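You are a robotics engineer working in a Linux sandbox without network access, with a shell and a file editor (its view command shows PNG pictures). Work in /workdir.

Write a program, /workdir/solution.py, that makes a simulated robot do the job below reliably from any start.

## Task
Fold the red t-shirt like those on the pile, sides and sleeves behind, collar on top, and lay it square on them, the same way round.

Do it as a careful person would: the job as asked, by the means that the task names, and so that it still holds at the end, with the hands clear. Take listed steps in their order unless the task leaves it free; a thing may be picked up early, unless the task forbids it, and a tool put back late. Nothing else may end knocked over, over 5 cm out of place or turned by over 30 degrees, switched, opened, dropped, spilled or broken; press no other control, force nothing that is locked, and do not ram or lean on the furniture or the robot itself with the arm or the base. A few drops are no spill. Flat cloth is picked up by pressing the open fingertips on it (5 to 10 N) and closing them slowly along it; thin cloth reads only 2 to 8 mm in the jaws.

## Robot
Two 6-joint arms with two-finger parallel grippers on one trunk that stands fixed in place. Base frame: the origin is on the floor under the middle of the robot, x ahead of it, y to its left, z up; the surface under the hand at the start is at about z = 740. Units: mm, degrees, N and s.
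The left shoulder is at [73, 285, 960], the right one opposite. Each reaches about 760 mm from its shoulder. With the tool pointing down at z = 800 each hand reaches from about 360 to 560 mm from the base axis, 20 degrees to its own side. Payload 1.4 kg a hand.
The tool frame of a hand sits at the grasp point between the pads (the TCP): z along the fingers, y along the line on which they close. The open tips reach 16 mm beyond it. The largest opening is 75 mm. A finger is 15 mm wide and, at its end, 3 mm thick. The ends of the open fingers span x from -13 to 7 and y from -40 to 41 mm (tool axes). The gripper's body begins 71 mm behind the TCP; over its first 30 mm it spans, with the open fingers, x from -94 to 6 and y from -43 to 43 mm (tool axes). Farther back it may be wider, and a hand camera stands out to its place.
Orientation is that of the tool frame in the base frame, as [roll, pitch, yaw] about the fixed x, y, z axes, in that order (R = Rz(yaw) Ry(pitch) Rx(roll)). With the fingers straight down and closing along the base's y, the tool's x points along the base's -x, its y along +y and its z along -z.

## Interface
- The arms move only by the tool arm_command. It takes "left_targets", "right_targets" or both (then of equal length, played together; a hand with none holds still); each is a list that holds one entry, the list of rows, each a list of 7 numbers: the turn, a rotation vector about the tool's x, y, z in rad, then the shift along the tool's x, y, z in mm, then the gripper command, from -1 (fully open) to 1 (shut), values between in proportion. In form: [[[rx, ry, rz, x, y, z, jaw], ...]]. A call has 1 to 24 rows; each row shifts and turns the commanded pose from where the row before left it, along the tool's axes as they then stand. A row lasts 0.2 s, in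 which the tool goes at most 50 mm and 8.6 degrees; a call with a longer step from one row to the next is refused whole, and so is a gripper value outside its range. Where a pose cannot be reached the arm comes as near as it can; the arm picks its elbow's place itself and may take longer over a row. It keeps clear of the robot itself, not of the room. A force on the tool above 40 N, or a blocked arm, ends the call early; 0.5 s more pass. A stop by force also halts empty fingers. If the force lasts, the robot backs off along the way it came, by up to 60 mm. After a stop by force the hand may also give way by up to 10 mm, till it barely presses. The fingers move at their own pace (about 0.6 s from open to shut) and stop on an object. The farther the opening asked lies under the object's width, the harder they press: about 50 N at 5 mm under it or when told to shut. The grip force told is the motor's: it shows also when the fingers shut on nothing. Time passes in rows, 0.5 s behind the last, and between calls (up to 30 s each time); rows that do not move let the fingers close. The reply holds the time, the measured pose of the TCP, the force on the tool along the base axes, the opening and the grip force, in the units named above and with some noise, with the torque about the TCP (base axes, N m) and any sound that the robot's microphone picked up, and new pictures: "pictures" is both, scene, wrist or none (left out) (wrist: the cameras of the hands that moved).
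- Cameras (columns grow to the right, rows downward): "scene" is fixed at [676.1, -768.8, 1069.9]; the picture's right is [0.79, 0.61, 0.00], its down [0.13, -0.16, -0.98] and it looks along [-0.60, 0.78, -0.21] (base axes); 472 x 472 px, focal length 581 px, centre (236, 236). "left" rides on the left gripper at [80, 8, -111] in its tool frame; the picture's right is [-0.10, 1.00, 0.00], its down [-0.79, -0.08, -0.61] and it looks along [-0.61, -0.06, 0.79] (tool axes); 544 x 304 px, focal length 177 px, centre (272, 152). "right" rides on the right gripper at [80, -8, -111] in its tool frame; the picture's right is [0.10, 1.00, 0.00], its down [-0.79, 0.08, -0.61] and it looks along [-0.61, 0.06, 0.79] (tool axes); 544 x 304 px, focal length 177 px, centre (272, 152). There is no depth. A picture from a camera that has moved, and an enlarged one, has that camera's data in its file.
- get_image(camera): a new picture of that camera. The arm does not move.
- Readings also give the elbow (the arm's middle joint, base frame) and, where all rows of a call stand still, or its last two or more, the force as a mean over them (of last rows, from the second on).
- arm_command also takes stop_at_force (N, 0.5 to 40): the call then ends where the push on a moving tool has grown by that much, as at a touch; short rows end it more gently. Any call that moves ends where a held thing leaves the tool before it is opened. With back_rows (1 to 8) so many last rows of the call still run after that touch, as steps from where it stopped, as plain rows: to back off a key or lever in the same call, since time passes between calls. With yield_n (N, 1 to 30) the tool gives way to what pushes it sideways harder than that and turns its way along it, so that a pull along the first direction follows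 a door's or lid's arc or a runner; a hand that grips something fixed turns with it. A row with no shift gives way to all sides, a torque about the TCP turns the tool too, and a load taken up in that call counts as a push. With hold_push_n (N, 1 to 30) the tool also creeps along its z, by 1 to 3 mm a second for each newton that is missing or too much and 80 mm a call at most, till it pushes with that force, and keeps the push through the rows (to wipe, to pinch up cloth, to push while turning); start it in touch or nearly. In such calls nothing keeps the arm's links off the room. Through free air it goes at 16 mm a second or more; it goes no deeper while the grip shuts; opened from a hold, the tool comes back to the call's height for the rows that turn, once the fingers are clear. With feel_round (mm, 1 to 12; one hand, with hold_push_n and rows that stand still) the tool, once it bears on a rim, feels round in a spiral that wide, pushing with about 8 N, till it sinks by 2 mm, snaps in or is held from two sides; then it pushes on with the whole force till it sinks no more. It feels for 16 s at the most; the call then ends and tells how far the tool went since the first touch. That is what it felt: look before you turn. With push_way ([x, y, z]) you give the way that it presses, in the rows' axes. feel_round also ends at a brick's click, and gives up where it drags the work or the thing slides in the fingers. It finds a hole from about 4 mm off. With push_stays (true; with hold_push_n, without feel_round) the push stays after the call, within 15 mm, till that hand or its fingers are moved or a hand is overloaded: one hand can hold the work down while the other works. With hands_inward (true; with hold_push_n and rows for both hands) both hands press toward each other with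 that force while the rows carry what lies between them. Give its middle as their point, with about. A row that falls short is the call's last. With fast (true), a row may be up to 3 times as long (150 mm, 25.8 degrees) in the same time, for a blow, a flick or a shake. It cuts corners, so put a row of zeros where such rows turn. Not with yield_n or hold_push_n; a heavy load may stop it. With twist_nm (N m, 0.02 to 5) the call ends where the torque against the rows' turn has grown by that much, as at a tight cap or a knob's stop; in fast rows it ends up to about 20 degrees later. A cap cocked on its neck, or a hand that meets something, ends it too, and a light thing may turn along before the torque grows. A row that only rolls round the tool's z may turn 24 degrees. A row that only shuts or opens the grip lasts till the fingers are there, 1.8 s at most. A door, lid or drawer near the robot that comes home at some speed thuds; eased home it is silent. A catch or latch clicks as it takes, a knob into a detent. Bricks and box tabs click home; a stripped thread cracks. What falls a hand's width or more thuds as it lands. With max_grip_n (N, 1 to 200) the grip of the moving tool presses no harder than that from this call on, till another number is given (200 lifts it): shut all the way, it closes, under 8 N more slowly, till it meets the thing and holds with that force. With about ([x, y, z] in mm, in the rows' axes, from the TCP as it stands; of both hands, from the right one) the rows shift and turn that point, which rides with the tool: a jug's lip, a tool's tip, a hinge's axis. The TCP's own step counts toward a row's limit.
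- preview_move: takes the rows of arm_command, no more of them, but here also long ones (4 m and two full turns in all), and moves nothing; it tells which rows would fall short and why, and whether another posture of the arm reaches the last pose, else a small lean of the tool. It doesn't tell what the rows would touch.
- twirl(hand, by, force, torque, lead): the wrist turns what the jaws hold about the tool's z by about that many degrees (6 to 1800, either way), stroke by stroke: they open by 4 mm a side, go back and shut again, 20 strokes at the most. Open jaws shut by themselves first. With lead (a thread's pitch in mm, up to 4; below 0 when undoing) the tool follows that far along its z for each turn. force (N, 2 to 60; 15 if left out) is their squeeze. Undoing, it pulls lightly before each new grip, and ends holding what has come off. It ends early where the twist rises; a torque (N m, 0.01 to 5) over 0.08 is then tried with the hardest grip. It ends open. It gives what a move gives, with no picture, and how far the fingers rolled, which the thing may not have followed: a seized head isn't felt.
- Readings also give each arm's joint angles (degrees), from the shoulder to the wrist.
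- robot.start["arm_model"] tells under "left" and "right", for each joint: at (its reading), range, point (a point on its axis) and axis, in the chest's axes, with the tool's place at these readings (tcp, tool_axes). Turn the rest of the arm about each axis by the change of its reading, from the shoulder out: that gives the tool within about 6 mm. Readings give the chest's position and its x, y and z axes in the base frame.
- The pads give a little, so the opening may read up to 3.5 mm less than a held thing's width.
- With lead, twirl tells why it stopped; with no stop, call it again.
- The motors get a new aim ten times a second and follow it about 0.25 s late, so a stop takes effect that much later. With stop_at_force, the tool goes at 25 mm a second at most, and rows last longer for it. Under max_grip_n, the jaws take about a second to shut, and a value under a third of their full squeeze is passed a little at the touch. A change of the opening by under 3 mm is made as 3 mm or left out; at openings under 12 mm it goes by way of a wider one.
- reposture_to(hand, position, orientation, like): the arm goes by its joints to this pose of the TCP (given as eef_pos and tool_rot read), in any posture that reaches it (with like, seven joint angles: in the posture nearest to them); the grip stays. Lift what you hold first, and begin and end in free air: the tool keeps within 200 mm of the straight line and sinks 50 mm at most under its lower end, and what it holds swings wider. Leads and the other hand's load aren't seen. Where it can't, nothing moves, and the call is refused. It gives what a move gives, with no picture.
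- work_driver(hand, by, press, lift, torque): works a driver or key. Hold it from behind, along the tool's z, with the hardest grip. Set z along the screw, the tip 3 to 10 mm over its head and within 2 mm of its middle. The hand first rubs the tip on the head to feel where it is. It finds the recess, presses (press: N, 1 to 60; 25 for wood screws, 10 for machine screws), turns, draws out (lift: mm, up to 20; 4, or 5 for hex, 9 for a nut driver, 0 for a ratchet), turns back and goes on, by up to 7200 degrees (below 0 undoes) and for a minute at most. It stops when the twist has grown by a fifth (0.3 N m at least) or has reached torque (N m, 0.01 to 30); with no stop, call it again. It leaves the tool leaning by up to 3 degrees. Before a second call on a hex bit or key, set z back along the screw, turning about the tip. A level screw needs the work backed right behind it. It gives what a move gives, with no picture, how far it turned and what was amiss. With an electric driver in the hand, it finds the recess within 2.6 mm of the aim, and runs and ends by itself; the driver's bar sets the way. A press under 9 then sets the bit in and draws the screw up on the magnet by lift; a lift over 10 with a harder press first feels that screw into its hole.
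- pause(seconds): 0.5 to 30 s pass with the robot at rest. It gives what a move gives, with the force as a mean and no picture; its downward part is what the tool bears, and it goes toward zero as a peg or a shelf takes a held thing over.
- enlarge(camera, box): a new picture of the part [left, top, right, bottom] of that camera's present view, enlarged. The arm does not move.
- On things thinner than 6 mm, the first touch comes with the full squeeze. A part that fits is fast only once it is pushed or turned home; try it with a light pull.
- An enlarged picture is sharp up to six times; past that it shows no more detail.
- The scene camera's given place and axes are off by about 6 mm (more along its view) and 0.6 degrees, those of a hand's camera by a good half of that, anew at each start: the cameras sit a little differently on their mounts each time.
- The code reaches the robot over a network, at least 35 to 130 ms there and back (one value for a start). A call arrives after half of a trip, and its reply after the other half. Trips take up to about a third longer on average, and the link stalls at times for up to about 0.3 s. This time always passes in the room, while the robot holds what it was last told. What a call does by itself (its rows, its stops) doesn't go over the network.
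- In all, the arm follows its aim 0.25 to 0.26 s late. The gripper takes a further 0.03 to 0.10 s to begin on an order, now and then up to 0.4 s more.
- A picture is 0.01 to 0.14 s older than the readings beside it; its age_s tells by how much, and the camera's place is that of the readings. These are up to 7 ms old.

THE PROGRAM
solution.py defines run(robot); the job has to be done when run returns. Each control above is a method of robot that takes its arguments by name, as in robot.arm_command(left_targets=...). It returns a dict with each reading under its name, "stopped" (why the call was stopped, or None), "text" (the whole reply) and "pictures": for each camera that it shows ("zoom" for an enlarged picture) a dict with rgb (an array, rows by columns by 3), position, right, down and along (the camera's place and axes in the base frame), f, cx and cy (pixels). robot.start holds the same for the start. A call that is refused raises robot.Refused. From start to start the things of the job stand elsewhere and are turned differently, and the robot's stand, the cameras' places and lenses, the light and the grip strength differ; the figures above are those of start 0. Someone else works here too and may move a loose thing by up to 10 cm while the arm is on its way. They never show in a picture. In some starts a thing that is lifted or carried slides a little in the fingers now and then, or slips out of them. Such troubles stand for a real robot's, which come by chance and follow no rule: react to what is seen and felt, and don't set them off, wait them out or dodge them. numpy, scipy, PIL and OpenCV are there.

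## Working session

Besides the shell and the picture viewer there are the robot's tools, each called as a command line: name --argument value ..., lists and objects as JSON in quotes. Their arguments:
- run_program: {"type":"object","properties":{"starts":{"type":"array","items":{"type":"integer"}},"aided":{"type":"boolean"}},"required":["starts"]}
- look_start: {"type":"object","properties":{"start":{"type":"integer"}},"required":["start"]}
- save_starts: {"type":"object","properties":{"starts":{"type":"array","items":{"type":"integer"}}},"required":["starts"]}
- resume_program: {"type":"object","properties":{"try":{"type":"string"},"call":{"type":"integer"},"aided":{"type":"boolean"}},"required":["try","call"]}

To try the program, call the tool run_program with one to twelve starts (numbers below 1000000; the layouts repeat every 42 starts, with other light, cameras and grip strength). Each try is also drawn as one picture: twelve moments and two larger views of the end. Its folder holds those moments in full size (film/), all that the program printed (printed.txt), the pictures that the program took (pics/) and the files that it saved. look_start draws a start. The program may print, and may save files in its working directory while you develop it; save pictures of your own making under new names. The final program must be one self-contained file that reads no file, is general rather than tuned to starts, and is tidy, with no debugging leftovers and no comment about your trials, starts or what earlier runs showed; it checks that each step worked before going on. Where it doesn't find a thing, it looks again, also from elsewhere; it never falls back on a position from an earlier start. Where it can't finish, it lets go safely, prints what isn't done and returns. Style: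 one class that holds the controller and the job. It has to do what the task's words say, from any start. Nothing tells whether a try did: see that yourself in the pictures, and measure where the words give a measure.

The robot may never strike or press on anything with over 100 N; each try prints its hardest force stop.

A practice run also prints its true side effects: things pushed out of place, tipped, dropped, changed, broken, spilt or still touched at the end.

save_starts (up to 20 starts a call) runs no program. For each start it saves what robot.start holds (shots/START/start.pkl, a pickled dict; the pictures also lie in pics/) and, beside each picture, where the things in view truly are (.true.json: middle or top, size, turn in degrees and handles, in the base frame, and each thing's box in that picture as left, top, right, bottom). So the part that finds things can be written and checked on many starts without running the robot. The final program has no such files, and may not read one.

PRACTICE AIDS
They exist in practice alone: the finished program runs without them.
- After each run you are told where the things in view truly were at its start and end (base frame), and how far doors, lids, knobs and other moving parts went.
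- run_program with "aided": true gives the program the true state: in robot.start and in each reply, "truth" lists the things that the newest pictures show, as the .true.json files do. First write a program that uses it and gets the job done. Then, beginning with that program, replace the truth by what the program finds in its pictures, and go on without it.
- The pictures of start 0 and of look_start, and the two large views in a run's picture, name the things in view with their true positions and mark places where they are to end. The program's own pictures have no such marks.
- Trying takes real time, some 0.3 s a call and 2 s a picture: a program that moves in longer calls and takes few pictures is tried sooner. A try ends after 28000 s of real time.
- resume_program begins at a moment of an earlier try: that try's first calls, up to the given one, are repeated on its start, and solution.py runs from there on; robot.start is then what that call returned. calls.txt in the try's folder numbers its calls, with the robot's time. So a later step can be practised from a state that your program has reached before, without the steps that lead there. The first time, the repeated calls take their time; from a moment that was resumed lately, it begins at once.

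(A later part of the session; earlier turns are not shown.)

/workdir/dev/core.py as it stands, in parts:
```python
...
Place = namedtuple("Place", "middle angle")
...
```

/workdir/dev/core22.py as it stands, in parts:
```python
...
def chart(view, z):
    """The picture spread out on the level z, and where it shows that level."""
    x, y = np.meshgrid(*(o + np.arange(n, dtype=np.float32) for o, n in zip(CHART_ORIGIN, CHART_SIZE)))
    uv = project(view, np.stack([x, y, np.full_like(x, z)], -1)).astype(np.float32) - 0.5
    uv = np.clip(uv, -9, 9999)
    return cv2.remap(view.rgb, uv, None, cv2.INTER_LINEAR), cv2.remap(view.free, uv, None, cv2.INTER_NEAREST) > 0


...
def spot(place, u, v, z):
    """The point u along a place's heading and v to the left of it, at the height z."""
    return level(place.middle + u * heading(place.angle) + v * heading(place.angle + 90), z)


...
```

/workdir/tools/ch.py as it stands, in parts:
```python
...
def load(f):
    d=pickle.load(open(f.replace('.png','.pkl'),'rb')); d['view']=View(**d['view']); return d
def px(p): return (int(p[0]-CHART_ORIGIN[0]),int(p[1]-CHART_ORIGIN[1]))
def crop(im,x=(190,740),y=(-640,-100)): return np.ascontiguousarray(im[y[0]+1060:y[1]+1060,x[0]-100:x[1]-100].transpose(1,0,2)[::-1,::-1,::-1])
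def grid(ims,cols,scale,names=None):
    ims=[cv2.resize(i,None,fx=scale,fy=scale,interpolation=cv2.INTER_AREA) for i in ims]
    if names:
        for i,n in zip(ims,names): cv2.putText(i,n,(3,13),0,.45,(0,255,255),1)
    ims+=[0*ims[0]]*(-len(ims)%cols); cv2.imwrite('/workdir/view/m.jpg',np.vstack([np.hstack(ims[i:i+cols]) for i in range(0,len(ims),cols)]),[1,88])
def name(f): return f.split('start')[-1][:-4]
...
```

run_program --starts '[157,158,159,160,161,162,163,164,165,166,167,168]' --aided true

```text
start 157: the program ran to its end; ended at 338 s after 189 calls; force stops 0; side effects: party tee is still touched; picture: runs/022_start157/film.png
truly, at the start (base frame, mm): red t-shirt middle [465.0, -341.0, 776.0], its own corners (two of the hem, then the upper outer ends) [[490.0, -266.0, 745.0], [471.0, -336.0, 745.0], [355.0, -350.0, 745.0], [557.0, -319.0, 745.0]], the middle of its top edge [412.0, -411.0, 749.0], 21% lying open; folded red t-shirt middle [354.0, -16.0, 771.0], turned -95.0 degrees; folded red t-shirt middle [364.0, -18.0, 750.0], turned -98.0 degrees; shirt basket middle [457.0, -335.0, 780.0], turned 158.0 degrees
truly, at the end (base frame, mm): red t-shirt middle [274.0, 414.0, 721.0], its own corners (two of the hem, then the upper outer ends) [[280.0, 472.0, 573.0], [254.0, 438.0, 470.0], [234.0, 512.0, 633.0], [231.0, 394.0, 868.0]], the middle of its top edge [273.0, 430.0, 877.0], 13% lying open; folded red t-shirt middle [354.0, -16.0, 771.0], turned -95.0 degrees; folded red t-shirt middle [364.0, -18.0, 750.0], turned -98.0 degrees
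truly, parts that move: room light switch turns from -12 (shut) to 12 (open) degrees: 12 at the start, 12 to 12 on the way, 12 at the end

start 158: the program ran to its end; ended at 367 s after 201 calls; force stops 0; side effects: none; picture: runs/022_start158/film.png
truly, at the start (base frame, mm): red t-shirt middle [451.0, -322.0, 776.0], its own corners (two of the hem, then the upper outer ends) [[435.0, -244.0, 745.0], [453.0, -314.0, 745.0], [360.0, -384.0, 745.0], [519.0, -257.0, 745.0]], the middle of its top edge [439.0, -408.0, 749.0], 21% lying open; folded red t-shirt middle [347.0, 2.0, 771.0], turned -85.0 degrees; folded red t-shirt middle [359.0, 10.0, 750.0], turned -87.0 degrees; shirt basket middle [441.0, -320.0, 780.0], turned -172.0 degrees
truly, at the end (base frame, mm): red t-shirt middle [366.0, 6.0, 793.0], its own corners (two of the hem, then the upper outer ends) [[480.0, 44.0, 766.0], [491.0, -38.0, 790.0], [351.0, 16.0, 786.0], [328.0, 92.0, 787.0]], the middle of its top edge [451.0, 29.0, 790.0], 27% lying open; folded red t-shirt middle [347.0, 2.0, 771.0], turned -85.0 degrees; folded red t-shirt middle [359.0, 10.0, 750.0], turned -87.0 degrees
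truly, parts that move: room light switch turns from -12 (shut) to 12 (open) degrees: 12 at the start, 12 to 12 on the way, 12 at the end

start 159: the program ran to its end; ended at 349 s after 186 calls; force stops 0; side effects: none; picture: runs/022_start159/film.png
truly, at the start (base frame, mm): red t-shirt middle [390.0, -297.0, 776.0], its own corners (two of the hem, then the upper outer ends) [[379.0, -218.0, 745.0], [392.0, -290.0, 745.0], [295.0, -353.0, 745.0], [462.0, -237.0, 745.0]], the middle of its top edge [372.0, -383.0, 749.0], 20% lying open; shirt basket middle [380.0, -295.0, 780.0], turned -176.0 degrees; folded red t-shirt middle [349.0, -28.0, 771.0], turned -86.0 degrees; folded red t-shirt middle [361.0, -21.0, 750.0], turned -88.0 degrees
truly, at the end (base frame, mm): red t-shirt middle [374.0, -33.0, 791.0], its own corners (two of the hem, then the upper outer ends) [[464.0, 22.0, 788.0], [465.0, -146.0, 742.0], [395.0, -33.0, 786.0], [384.0, -14.0, 786.0]], the middle of its top edge [475.0, -16.0, 768.0], 32% lying open; folded red t-shirt middle [349.0, -28.0, 771.0], turned -86.0 degrees; folded red t-shirt middle [361.0, -21.0, 750.0], turned -88.0 degrees
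truly, parts that move: room light switch turns from -12 (shut) to 12 (open) degrees: 12 at the start, 12 to 12 on the way, 12 at the end

start 160: the program ran to its end; ended at 151 s after 89 calls; force stops 0; side effects: none; picture: runs/022_start160/film.png
truly, at the start (base frame, mm): red t-shirt middle [453.0, -323.0, 776.0], its own corners (two of the hem, then the upper outer ends) [[469.0, -245.0, 745.0], [458.0, -317.0, 745.0], [345.0, -346.0, 745.0], [541.0, -290.0, 745.0]], the middle of its top edge [408.0, -399.0, 749.0], 20% lying open; shirt basket middle [444.0, -318.0, 780.0], turned 165.0 degrees; folded red t-shirt middle [358.0, -9.0, 771.0], turned -93.0 degrees; folded red t-shirt middle [368.0, -9.0, 750.0], turned -95.0 degrees
truly, at the end (base frame, mm): red t-shirt middle [427.0, -267.0, 747.0], its own corners (two of the hem, then the upper outer ends) [[246.0, -93.0, 750.0], [221.0, -412.0, 744.0], [488.0, -493.0, 744.0], [571.0, -56.0, 741.0]], the middle of its top edge [412.0, -258.0, 742.0], 70% lying open; folded red t-shirt middle [358.0, -9.0, 771.0], turned -93.0 degrees; folded red t-shirt middle [368.0, -9.0, 750.0], turned -95.0 degrees

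start 161: the program ran to its end; ended at 258 s after 144 calls; force stops 0; side effects: none; picture: runs/022_start161/film.png
truly, at the start (base frame, mm): red t-shirt middle [425.0, -319.0, 776.0], its own corners (two of the hem, then the upper outer ends) [[418.0, -240.0, 745.0], [429.0, -312.0, 745.0], [328.0, -371.0, 745.0], [501.0, -262.0, 745.0]], the middle of its top edge [404.0, -404.0, 749.0], 20% lying open; folded red t-shirt middle [364.0, -43.0, 771.0], turned -83.0 degrees; folded red t-shirt middle [375.0, -33.0, 750.0], turned -85.0 degrees; shirt basket middle [416.0, -316.0, 780.0], turned -178.0 degrees
truly, at the end (base frame, mm): red t-shirt middle [395.0, -331.0, 748.0], its own corners (two of the hem, then the upper outer ends) [[618.0, -238.0, 748.0], [626.0, -411.0, 758.0], [307.0, -386.0, 763.0], [313.0, -320.0, 768.0]], the middle of its top edge [198.0, -337.0, 742.0], 59% lying open; folded red t-shirt middle [364.0, -43.0, 771.0], turned -83.0 degrees; folded red t-shirt middle [375.0, -33.0, 750.0], turned -85.0 degrees; shirt basket middle [323.0, -833.0, 780.0], turned 115.0 degrees
truly, parts that move: room light switch turns from -12 (shut) to 12 (open) degrees: 12 at the start, 12 to 12 on the way, 12 at the end

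start 162: the program ran to its end; ended at 209 s after 113 calls; force stops 0; side effects: party tee is still touched; picture: runs/022_start162/film.png
truly, at the start (base frame, mm): red t-shirt middle [416.0, -276.0, 776.0], its own corners (two of the hem, then the upper outer ends) [[417.0, -197.0, 745.0], [420.0, -269.0, 745.0], [314.0, -317.0, 745.0], [497.0, -227.0, 745.0]], the middle of its top edge [386.0, -358.0, 749.0], 21% lying open; folded red t-shirt middle [361.0, 0.0, 771.0], turned -91.0 degrees; folded red t-shirt middle [371.0, 2.0, 750.0], turned -93.0 degrees; shirt basket middle [407.0, -272.0, 780.0], turned 176.0 degrees
truly, at the end (base frame, mm): red t-shirt middle [446.0, -316.0, 745.0], its own corners (two of the hem, then the upper outer ends) [[628.0, -110.0, 742.0], [685.0, -403.0, 745.0], [403.0, -541.0, 743.0], [317.0, -167.0, 742.0]], the middle of its top edge [257.0, -372.0, 742.0], 91% lying open; folded red t-shirt middle [361.0, 0.0, 771.0], turned -91.0 degrees; folded red t-shirt middle [371.0, 2.0, 750.0], turned -93.0 degrees
truly, parts that move: room light switch turns from -12 (shut) to 12 (open) degrees: 12 at the start, 12 to 12 on the way, 12 at the end

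start 163: the program ran to its end; ended at 354 s after 206 calls; force stops 0; side effects: none; picture: runs/022_start163/film.png
truly, at the start (base frame, mm): red t-shirt middle [463.0, -330.0, 776.0], its own corners (two of the hem, then the upper outer ends) [[454.0, -251.0, 745.0], [466.0, -322.0, 745.0], [368.0, -384.0, 745.0], [537.0, -270.0, 745.0]], the middle of its top edge [444.0, -415.0, 749.0], 21% lying open; folded red t-shirt middle [357.0, -12.0, 771.0], turned -81.0 degrees; folded red t-shirt middle [368.0, 0.0, 750.0], turned -83.0 degrees; shirt basket middle [453.0, -327.0, 780.0], turned -177.0 degrees
truly, at the end (base frame, mm): red t-shirt middle [375.0, -17.0, 791.0], its own corners (two of the hem, then the upper outer ends) [[461.0, 54.0, 799.0], [475.0, -119.0, 741.0], [339.0, -52.0, 787.0], [376.0, 96.0, 767.0]], the middle of its top edge [468.0, 10.0, 805.0], 30% lying open; folded red t-shirt middle [357.0, -12.0, 771.0], turned -81.0 degrees; folded red t-shirt middle [368.0, 0.0, 750.0], turned -83.0 degrees
truly, parts that move: room light switch turns from -12 (shut) to 12 (open) degrees: 12 at the start, 12 to 12 on the way, 12 at the end

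start 164: the program ran to its end; ended at 383 s after 211 calls; force stops 0; side effects: none; picture: runs/022_start164/film.png
truly, at the start (base frame, mm): red t-shirt middle [450.0, -309.0, 776.0], its own corners (two of the hem, then the upper outer ends) [[425.0, -234.0, 745.0], [452.0, -302.0, 745.0], [368.0, -383.0, 745.0], [510.0, -236.0, 745.0]], the middle of its top edge [450.0, -397.0, 749.0], 21% lying open; shirt basket middle [440.0, -309.0, 780.0], turned -165.0 degrees; folded red t-shirt middle [347.0, -21.0, 771.0], turned -84.0 degrees; folded red t-shirt middle [359.0, -12.0, 750.0], turned -86.0 degrees
truly, at the end (base frame, mm): red t-shirt middle [359.0, -21.0, 791.0], its own corners (two of the hem, then the upper outer ends) [[462.0, 93.0, 764.0], [460.0, -121.0, 742.0], [310.0, -32.0, 787.0], [329.0, -25.0, 786.0]], the middle of its top edge [435.0, 4.0, 789.0], 32% lying open; folded red t-shirt middle [347.0, -21.0, 771.0], turned -84.0 degrees; folded red t-shirt middle [359.0, -12.0, 750.0], turned -86.0 degrees
truly, parts that move: room light switch turns from -12 (shut) to 12 (open) degrees: 12 at the start, 12 to 12 on the way, 12 at the end

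start 165: the program ran to its end; ended at 360 s after 203 calls; force stops 0; side effects: none; picture: runs/022_start165/film.png
truly, at the start (base frame, mm): red t-shirt middle [391.0, -300.0, 776.0], its own corners (two of the hem, then the upper outer ends) [[379.0, -221.0, 745.0], [394.0, -292.0, 745.0], [298.0, -359.0, 745.0], [462.0, -237.0, 745.0]], the middle of its top edge [377.0, -386.0, 749.0], 20% lying open; folded red t-shirt middle [347.0, -18.0, 771.0], turned -86.0 degrees; folded red t-shirt middle [359.0, -11.0, 750.0], turned -88.0 degrees; shirt basket middle [382.0, -297.0, 780.0], turned -174.0 degrees
truly, at the end (base frame, mm): red t-shirt middle [367.0, -20.0, 793.0], its own corners (two of the hem, then the upper outer ends) [[454.0, -28.0, 795.0], [479.0, -81.0, 748.0], [336.0, -35.0, 792.0], [377.0, 53.0, 794.0]], the middle of its top edge [456.0, -3.0, 795.0], 29% lying open; folded red t-shirt middle [347.0, -18.0, 771.0], turned -86.0 degrees; folded red t-shirt middle [359.0, -11.0, 750.0], turned -88.0 degrees
truly, parts that move: room light switch turns from -12 (shut) to 12 (open) degrees: 12 at the start, 12 to 12 on the way, 12 at the end

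start 166: the program ran to its end; ended at 368 s after 208 calls; force stops 0; side effects: none; picture: runs/022_start166/film.png
truly, at the start (base frame, mm): red t-shirt middle [392.0, -348.0, 776.0], its own corners (two of the hem, then the upper outer ends) [[387.0, -269.0, 745.0], [396.0, -341.0, 745.0], [294.0, -398.0, 745.0], [469.0, -293.0, 745.0]], the middle of its top edge [369.0, -433.0, 749.0], 20% lying open; folded red t-shirt middle [352.0, 2.0, 771.0], turned -93.0 degrees; shirt basket middle [383.0, -345.0, 780.0], turned -180.0 degrees; folded red t-shirt middle [362.0, 3.0, 750.0], turned -95.0 degrees
truly, at the end (base frame, mm): red t-shirt middle [375.0, 5.0, 788.0], its own corners (two of the hem, then the upper outer ends) [[492.0, 78.0, 758.0], [477.0, -120.0, 752.0], [340.0, 5.0, 790.0], [361.0, 4.0, 786.0]], the middle of its top edge [475.0, 2.0, 780.0], 32% lying open; folded red t-shirt middle [352.0, 2.0, 771.0], turned -93.0 degrees; folded red t-shirt middle [362.0, 3.0, 750.0], turned -95.0 degrees
truly, parts that move: room light switch turns from -12 (shut) to 12 (open) degrees: 12 at the start, 12 to 12 on the way, 12 at the end

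start 167: the program ran to its end; ended at 389 s after 206 calls; force stops 0; side effects: none; picture: runs/022_start167/film.png
truly, at the start (base frame, mm): red t-shirt middle [398.0, -325.0, 776.0], its own corners (two of the hem, then the upper outer ends) [[389.0, -246.0, 745.0], [401.0, -317.0, 745.0], [302.0, -379.0, 745.0], [471.0, -266.0, 745.0]], the middle of its top edge [379.0, -410.0, 749.0], 21% lying open; folded red t-shirt middle [350.0, 4.0, 771.0], turned -92.0 degrees; folded red t-shirt middle [360.0, 4.0, 750.0], turned -95.0 degrees; shirt basket middle [388.0, -322.0, 780.0], turned -177.0 degrees
truly, at the end (base frame, mm): red t-shirt middle [393.0, 7.0, 793.0], its own corners (two of the hem, then the upper outer ends) [[467.0, -8.0, 789.0], [479.0, -73.0, 756.0], [361.0, -4.0, 789.0], [426.0, 71.0, 795.0]], the middle of its top edge [482.0, -28.0, 762.0], 25% lying open; folded red t-shirt middle [350.0, 4.0, 771.0], turned -92.0 degrees; folded red t-shirt middle [360.0, 4.0, 750.0], turned -95.0 degrees
truly, parts that move: room light switch turns from -12 (shut) to 12 (open) degrees: 12 at the start, 12 to 12 on the way, 12 at the end

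start 168: the program ran to its end; ended at 340 s after 191 calls; force stops 0; side effects: none; picture: runs/022_start168/film.png
truly, at the start (base frame, mm): red t-shirt middle [430.0, -320.0, 776.0], its own corners (two of the hem, then the upper outer ends) [[459.0, -246.0, 745.0], [436.0, -315.0, 745.0], [319.0, -323.0, 745.0], [522.0, -302.0, 745.0]], the middle of its top edge [373.0, -387.0, 749.0], 21% lying open; shirt basket middle [422.0, -313.0, 780.0], turned 155.0 degrees; folded red t-shirt middle [362.0, -9.0, 771.0], turned -94.0 degrees; folded red t-shirt middle [372.0, -10.0, 750.0], turned -97.0 degrees
truly, at the end (base frame, mm): red t-shirt middle [380.0, -12.0, 794.0], its own corners (two of the hem, then the upper outer ends) [[473.0, 67.0, 786.0], [476.0, -97.0, 780.0], [387.0, 2.0, 804.0], [364.0, 6.0, 795.0]], the middle of its top edge [486.0, -18.0, 774.0], 28% lying open; folded red t-shirt middle [362.0, -9.0, 771.0], turned -94.0 degrees; folded red t-shirt middle [372.0, -10.0, 750.0], turned -97.0 degrees
truly, parts that move: room light switch turns from -12 (shut) to 12 (open) degrees: 12 at the start, 12 to 12 on the way, 12 at the end
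```

```bash
cd /workdir; F=""; for s in 158 159 163 164 165 166 167 168; do F="$F $(ls runs/022_start$s/*_end.pkl | tail -1)"; done; python3 tools/ch.py 4 0.9 $F; for s in 157 160 161 162; do echo "== $s"; grep -vE "^ |Trace" runs/022_start$s/log.txt | tail -7 | cut -c1-220; done
```

```text
== 157
291 lower [[-146, 68, 201], [-144, -64, 201]] [[117, 55, 14], [106, -77, 12], [-95, -40, 140], [-120, 100, 142], [-172, 4, 186]] [3.2, 3.5]
298 straight skew 0.0 offset -0 [[249, 13, -21], [212, -28, -18]]
303 lower [[-146, 67, 200], [-146, -68, 199]] [[135, 39, -11], [132, -55, 8], [-91, -42, 142], [-113, 100, 144], [-173, 2, 187]] [3.2, 3.5]
320 end [[-88, 368, 182], [-24, -353, 181]] [[-78, 414, -217], [-4, 319, -232], [-74, 369, -177], [-117, 433, 83], [-36, 391, 74]] [1.0, 29.6]
320 end box [[-119, 448, -212], [-75, 251, -173], [0, 299, -229], [-7, 393, 25]] 965.0 [0, 2, -8]
338 end [[-86, 365, 178], [-20, -352, 179]] [[-105, 478, -207], [-143, 427, -306], [-158, 517, -147], [-156, 407, 91], [-117, 440, 97]] [1.0, 69.6]
338 end box [[-180, 392, -262], [-90, 355, 2], [-27, 448, -160], [-152, 519, -159]] 960.0 [0, 2, -8]
== 160
0 cal (1, 78, 90, 75, (70, 6, 52), 50, 85, -6)
65 cal off [1.  7.2 0. ] [-1.1  2.7  2.4] [4.  1.7 2.2] [1.  0.9 1. ] [1.  0.9 0.9]
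73 pile [359.   -3.7 779. ] -3 [0, 2, -8] 0.1
116 heap pinch r [ 231. -788.  759.] slide [ 2.  2. -4.] r 517 t 3.8 3.1 48.3
134 hang caught [  18. -116.  -16.] span 404
151 first neck [-48, -8] 24.2 misfit 1.62 [[125, 284, 10], [-29, 3, 4], [181, -180, 4], [436, 184, 1], [209, 65, 2]]
core.Setback: shoulders
== 161
left_torque: [-0.02, -0.02, 0.01]
left_opening: 45.5
left_grip_force: 0.1
left_joint angles: [75.7, 59.1, 0.0, 53.1, 34.1, 91.4, 5.0]
left_elbow: [120.9, 60.9, 1094.9]
left hand 
core.Setback: the left hand falls short of its aim
== 162
left_torque: [-0.02, -0.01, -0.01]
left_opening: 0.0
left_grip_force: 39.6
left_joint angles: [31.6, 12.7, 0.0, 83.1, 62.1, 73.2, -33.1]
left_elbow: [126.1, 259.1, 1218.0]
right
core.Setback: the right hand falls short of its aim
```

View /workdir/view/m.jpg

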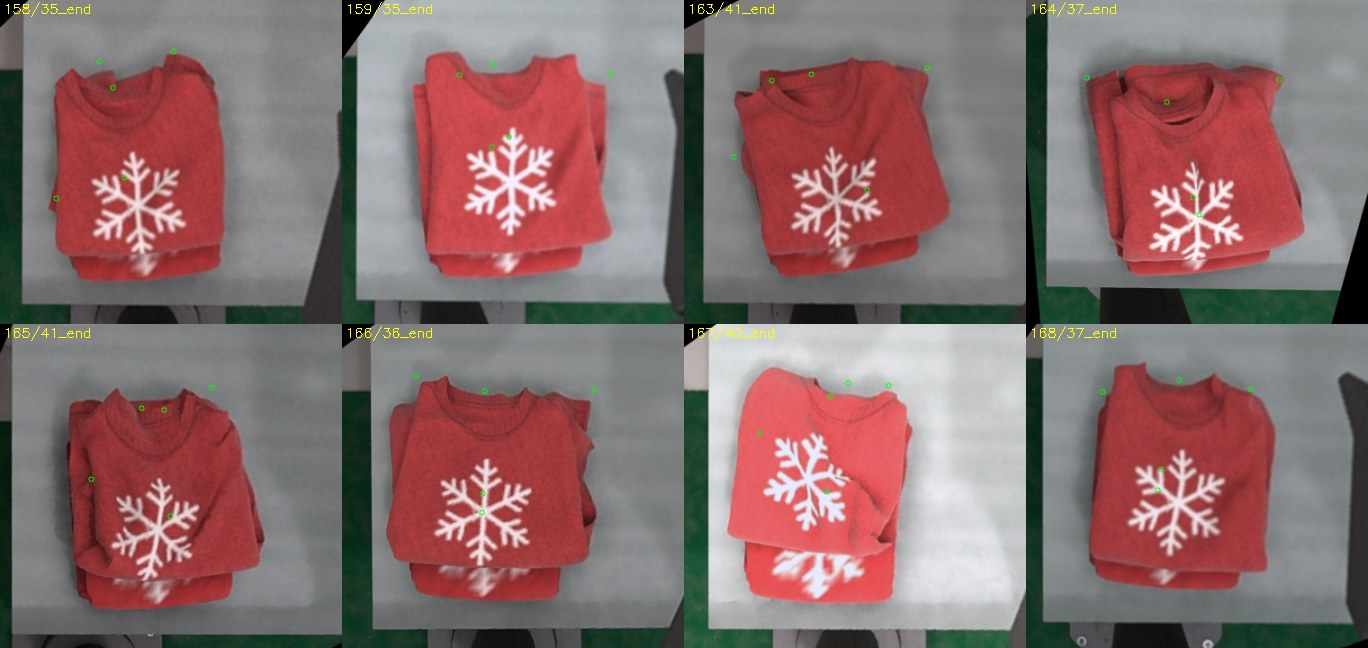

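```bash
cd /workdir; for s in 157 158 159 163 164 165 166 167 168; do echo "== $s $(head -1 runs/022_start$s/log.txt | cut -c6-80)"; grep -E "straight|lower \[|end box|end \[" runs/022_start$s/log.txt | sed 's/straight //' | awk '/skew/{printf "%s; ",$0; next} {print}' | cut -c1-330 | sed 's/, /,/g' | head -4; done; F=""; for s in 157 158 159 163 164 165 166 167 168; do F="$F $(ls runs/022_start$s/*_lower.pkl)"; done; python3 - $F <<'E'
import sys; sys.path.insert(0,'tools')
from ch import *
ims=[]
for f in sys.argv[1:]:
    d=load(f); rgb=chart(d['view'],790)[0]; P=Place(*d['pile'])
    cv2.polylines(rgb,[np.int32([px(spot(P,i*114.5,j*94.5,0)) for i,j in((1,1),(1,-1),(-1,-1),(-1,1))])],True,(255,255,0),1)
    for c in d['things']['shirt']['own_corners'][:2]: cv2.circle(rgb,px(np.array(c)+d['off']),3,(0,255,0),1)
    ims.append(crop(rgb,(240,560),(int(P.middle[1])-160,int(P.middle[1])+160)))
grid(ims,6,.8,[name(f) for f in sys.argv[1:]])
E
```

```text
== 157  (1, 0, 70, 90, (68, 8, 60), 42, 90, 0)
285 skew 0.0 offset -3 [[262,25,-19],[207,-19,-14]]; 291 lower [[-146,68,201],[-144,-64,201]] [[117,55,14],[106,-77,12],[-95,-40,140],[-120,100,142],[-172,4,186]] [3.2,3.5]
298 skew 0.0 offset -0 [[249,13,-21],[212,-28,-18]]; 303 lower [[-146,67,200],[-146,-68,199]] [[135,39,-11],[132,-55,8],[-91,-42,142],[-113,100,144],[-173,2,187]] [3.2,3.5]
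320 end [[-88,368,182],[-24,-353,181]] [[-78,414,-217],[-4,319,-232],[-74,369,-177],[-117,433,83],[-36,391,74]] [1.0,29.6]
320 end box [[-119,448,-212],[-75,251,-173],[0,299,-229],[-7,393,25]] 965.0 [0,2,-8]
== 158  (1, 78, 110, 90, (68, 8, 60), 42, 90, 0)
310 skew 0.0 offset 4 [[214,29,-25],[227,-12,-19]]; 316 lower [[-141,67,198],[-144,-66,197]] [[141,38,-21],[151,-48,5],[-103,21,132],[-60,94,125],[-167,17,182]] [4.8,4.4]
322 skew 0.0 offset -4 [[213,24,-26],[233,-28,-22]]; 327 lower [[-143,68,196],[-144,-66,201]] [[139,32,-13],[144,-54,9],[-105,19,130],[-68,96,120],[-168,17,184]] [4.8,4.1]
345 end [[-6,368,183],[-76,-366,183]] [[139,32,-13],[142,-51,11],[8,15,7],[-8,93,8],[108,20,11]] [0.0,30.0]
345 end box [[-65,96,11],[-71,-79,20],[138,-76,-18],[134,87,-18]] 817.0 [3,2,-8]
== 159  (2, 0, 90, 75, (68, 8, 60), 42, 90, -6)
294 skew 0.0 offset -4 [[266,72,1],[224,-29,-18]]; 299 lower [[-146,67,197],[-144,-65,198]] [[125,54,14],[110,-114,-16],[-84,-2,145],[-80,12,141],[-165,7,180]] [7.8,4.4]
306 skew 0.0 offset -5 [[273,27,1],[239,-46,-19]]; 311 lower [[-147,68,199],[-146,-67,197]] [[117,47,14],[114,-109,-7],[-81,-2,149],[-80,11,142],[-165,7,178]] [7.4,4.4]
328 end [[-23,400,184],[-70,-332,178]] [[116,45,9],[107,-123,-37],[44,-6,7],[34,14,7],[125,6,-11]] [0.0,30.3]
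328 end box [[-74,97,16],[-71,-111,9],[108,-133,-31],[137,83,14]] 817.0 [-2,2,-8]
== 163  (1, 0, 110, 90, (68, 8, 60), 42, 105, -6)
279 skew 0.0 offset -42 [[245,91,-10],[224,-97,-19]]; 282 skew -8.0 offset -38 [[250,86,-12],[223,-101,-30]]; 285 skew -15.3 offset -27 [[246,77,-4],[221,-98,-36]]; 287 skew -16.0 offset -21 [[243,70,3],[218,-101,-37]]; 293 lower [[-149,67,215],[-139,-66,185]] [[125,59,18],[113,-131,-38],[-79,-15,
299 skew -16.0 offset -36 [[233,28,-1],[207,-109,-38]]; 302 skew -16.0 offset -37 [[243,28,-3],[207,-109,-38]]; 305 skew -16.0 offset -35 [[241,26,-4],[207,-109,-38]]; 308 skew -16.0 offset -35 [[237,25,-4],[207,-109,-38]]; 313 lower [[-146,67,215],[-140,-67,184]] [[121,51,16],[100,-124,-38],[-78,
332 end [[8,381,182],[-117,-334,194]] [[113,51,20],[100,-123,-38],[-24,-35,8],[36,104,-12],[113,6,26]] [0.0,29.5]
332 end box [[-67,88,24],[-67,-125,-12],[107,-129,-34],[108,92,25]] 833.0 [0,2,-8]
== 164  (1, 72, 70, 90, (70, 6, 52), 50, 100, 0)
325 skew 0.0 offset 7 [[241,89,-17],[219,-92,-37]]; 328 skew 1.4 offset 1 [[244,85,-24],[219,-92,-38]]; 333 lower [[-146,70,206],[-147,-69,208]] [[128,92,13],[92,-91,-37],[-99,-1,95],[-98,-7,120],[-167,16,207]] [3.8,3.4]
340 skew 1.4 offset -4 [[240,89,-22],[232,-87,-37]]; 346 lower [[-144,69,206],[-146,-69,209]] [[128,106,-12],[102,-110,-37],[-94,0,97],[-94,-6,119],[-166,16,204]] [3.7,3.4]
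364 end [[1,387,181],[-83,-341,183]] [[127,104,-15],[101,-109,-37],[-38,-4,8],[-18,1,7],[91,19,10]] [0.0,30.4]
364 end box [[-73,91,21],[-74,-117,1],[103,-128,-27],[120,112,-21]] 826.0 [0,3,-8]
== 165  (2, 0, 90, 90, (70, 6, 52), 50, 85, -6)
291 skew 0.0 offset -32 [[206,-8,-5],[229,-84,-17]]; 294 skew -6.2 offset -27 [[207,-6,-6],[231,-76,-26]]; 297 skew -11.4 offset -23 [[203,-2,1],[225,-65,-32]]; 300 skew -15.8 offset -21 [[203,-2,6],[224,-61,-30]]; 305 lower [[-148,69,223],[-142,-70,193]] [[97,1,14],[116,-76,-30],[-82,9,121],[-9
312 skew -16.0 offset -23 [[196,-1,11],[218,-77,-36]]; 315 skew -16.0 offset -29 [[197,-5,4],[216,-76,-38]]; 317 skew -16.0 offset -23 [[199,2,8],[216,-76,-38]]; 320 skew -16.0 offset -23 [[197,1,8],[216,-76,-37]]; 326 lower [[-146,69,220],[-140,-69,192]] [[108,-15,17],[133,-72,-28],[-80,8,119],
342 end [[-22,383,182],[-65,-341,180]] [[107,-14,16],[129,-69,-31],[-11,-14,13],[36,71,15],[111,10,16]] [0.0,30.0]
342 end box [[-58,87,16],[-70,-103,10],[137,-77,-32],[129,90,1]] 831.0 [1,2,-8]
== 166  (1, 78, 90, 105, (68, 8, 60), 42, 90, -6)
312 skew 0.0 offset 4 [[215,39,-27],[244,-63,-32]]; 317 lower [[-146,68,200],[-145,-66,202]] [[131,84,-15],[127,-90,-32],[-99,10,115],[-87,-17,129],[-170,18,190]] [4.5,3.9]
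324 skew 0.0 offset 0 [[204,36,-26],[242,-60,-34]]; 329 lower [[-141,68,197],[-145,-65,201]] [[132,82,-25],[133,-112,-31],[-96,11,112],[-85,-16,123],[-167,19,188]] [4.2,3.9]
346 end [[-65,364,188],[-27,-377,184]] [[135,84,-21],[128,-115,-27],[-14,5,11],[7,5,7],[121,7,1]] [0.0,30.0]
346 end box [[-62,-108,1],[126,-118,-37],[119,122,-35],[-63,102,17]] 818.0 [-2,2,-8]
== 167  (2, 78, 70, 75, (68, 8, 60), 42, 105, 0)
313 skew 0.0 offset -14 [[258,77,-20],[238,-42,-19]]; 316 skew -2.7 offset -20 [[264,67,-24],[240,-42,-27]]; 319 skew -6.5 offset -27 [[267,21,-17],[238,-39,-32]]; 321 skew -11.6 offset -24 [[251,1,-15],[237,-36,-34]]; 327 lower [[-148,69,216],[-145,-65,185]] [[102,4,20],[127,-62,13],[-105,9,136]
334 skew -16.0 offset -14 [[206,-13,-8],[241,-28,-35]]; 336 skew -16.0 offset -13 [[208,-11,-12],[239,-28,-37]]; 339 skew -16.0 offset -13 [[211,-10,-9],[239,-28,-37]]; 342 skew -16.0 offset -13 [[210,-10,-10],[239,-28,-37]]; 348 lower [[-147,68,213],[-142,-67,183]] [[118,-6,16],[136,-68,-22],[-96,
366 end [[-65,361,182],[-30,-380,180]] [[119,-5,10],[134,-69,-23],[13,-7,10],[74,72,16],[135,-24,-17]] [0.0,29.9]
366 end box [[-40,-69,42],[134,-78,0],[165,69,-20],[-36,100,13]] 845.0 [2,1,-8]
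== 168  (1, 0, 110, 75, (68, 8, 60), 42, 90, 0)
280 skew 0.0 offset -2 [[216,96,3],[223,-17,-18]]; 285 lower [[-140,68,197],[-145,-66,201]] [[115,94,-37],[137,-79,-10],[-116,18,141],[-92,27,115],[-167,10,180]] [5.5,4.8]
292 skew 0.0 offset -9 [[237,69,-1],[231,-30,-18]]; 294 skew -1.6 offset -9 [[238,71,-8],[235,-34,-24]]; 297 skew -3.4 offset 2 [[237,72,-2],[233,-18,-25]]; 302 lower [[-144,66,200],[-147,-67,197]] [[103,85,8],[122,-76,7],[-123,15,137],[-105,29,114],[-170,10,178]] [5.2,4.6]
319 end [[-87,371,185],[-34,-360,184]] [[106,85,8],[119,-76,1],[24,16,25],[-1,20,16],[104,2,40]] [0.0,29.6]
319 end box [[-78,-103,20],[114,-95,-11],[127,75,32],[-75,87,31]] 839.0 [0,3,-8]
```

View /workdir/view/m.jpg

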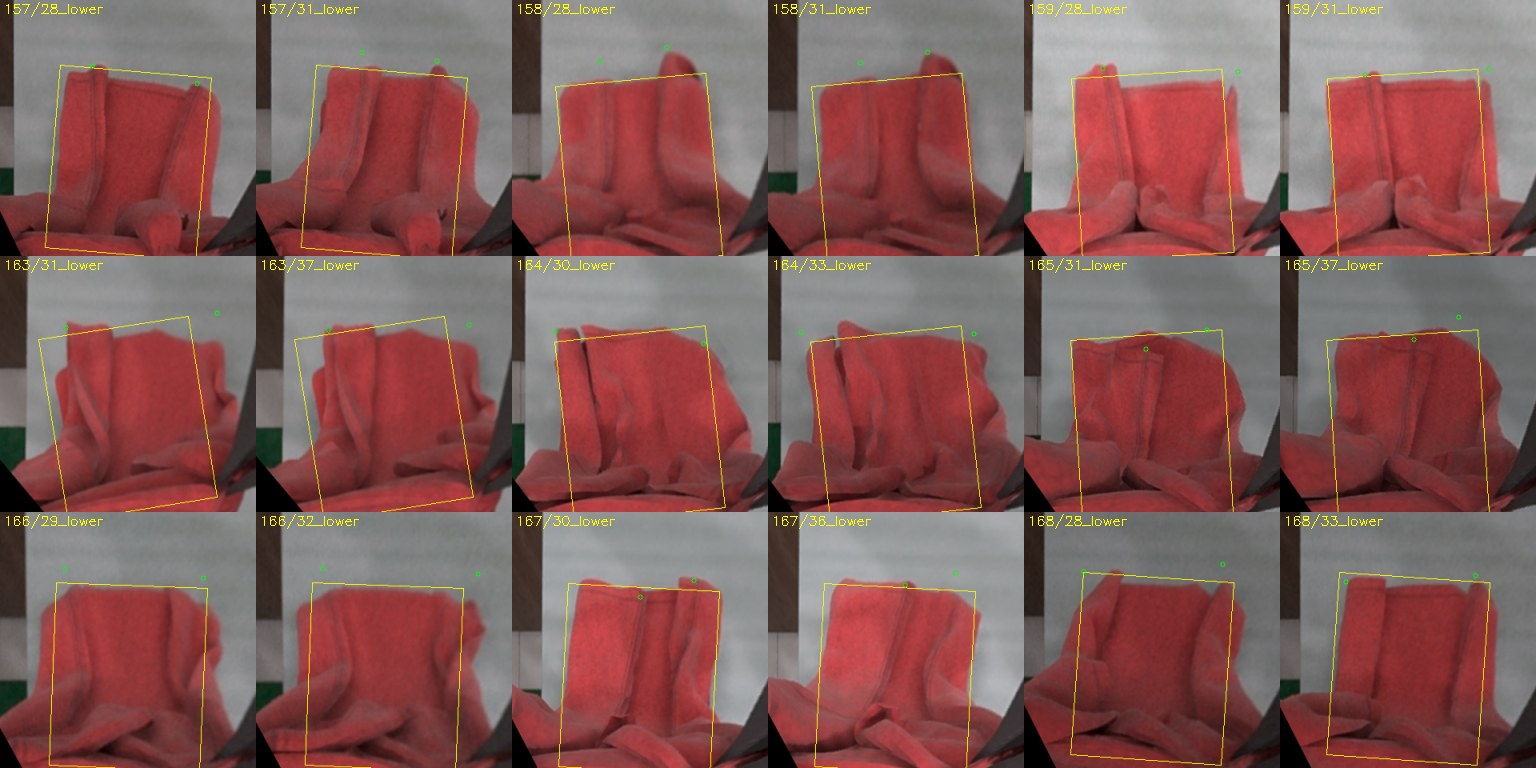

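```bash
cd /workdir; ls; ls dev tools; wc -l dev/core.py dev/lab.py dev/exp22.py
```

```text
dev
pics
runs
shots
solution.py
start0
tools
view
dev:
__pycache__
base.py
core.py
core15.py
core16.py
core17.py
core18.py
core22.py
dry.py
exp13.py
exp14.py
exp15.py
exp16.py
exp17.py
exp18.py
exp22.py
fake.py
lab.py
lab16.py
lab17.py
lab18.py

tools:
c122.py
cal.py
cal2.py
cal3.py
cal4.py
cal5.py
calviews.py
camchk.py
ch.py
chk.py
col.py
edge.py
edges.py
f.py
flap.py
hang.py
hang2.py
m.py
mm.py
mont.py
ov.py
sh.py
t1.py
t2.py
tip.py
tips.py
tips2.py
tips3.py
v.py
wb.py
 1049 dev/core.py
   75 dev/lab.py
   44 dev/exp22.py
 1168 total
```

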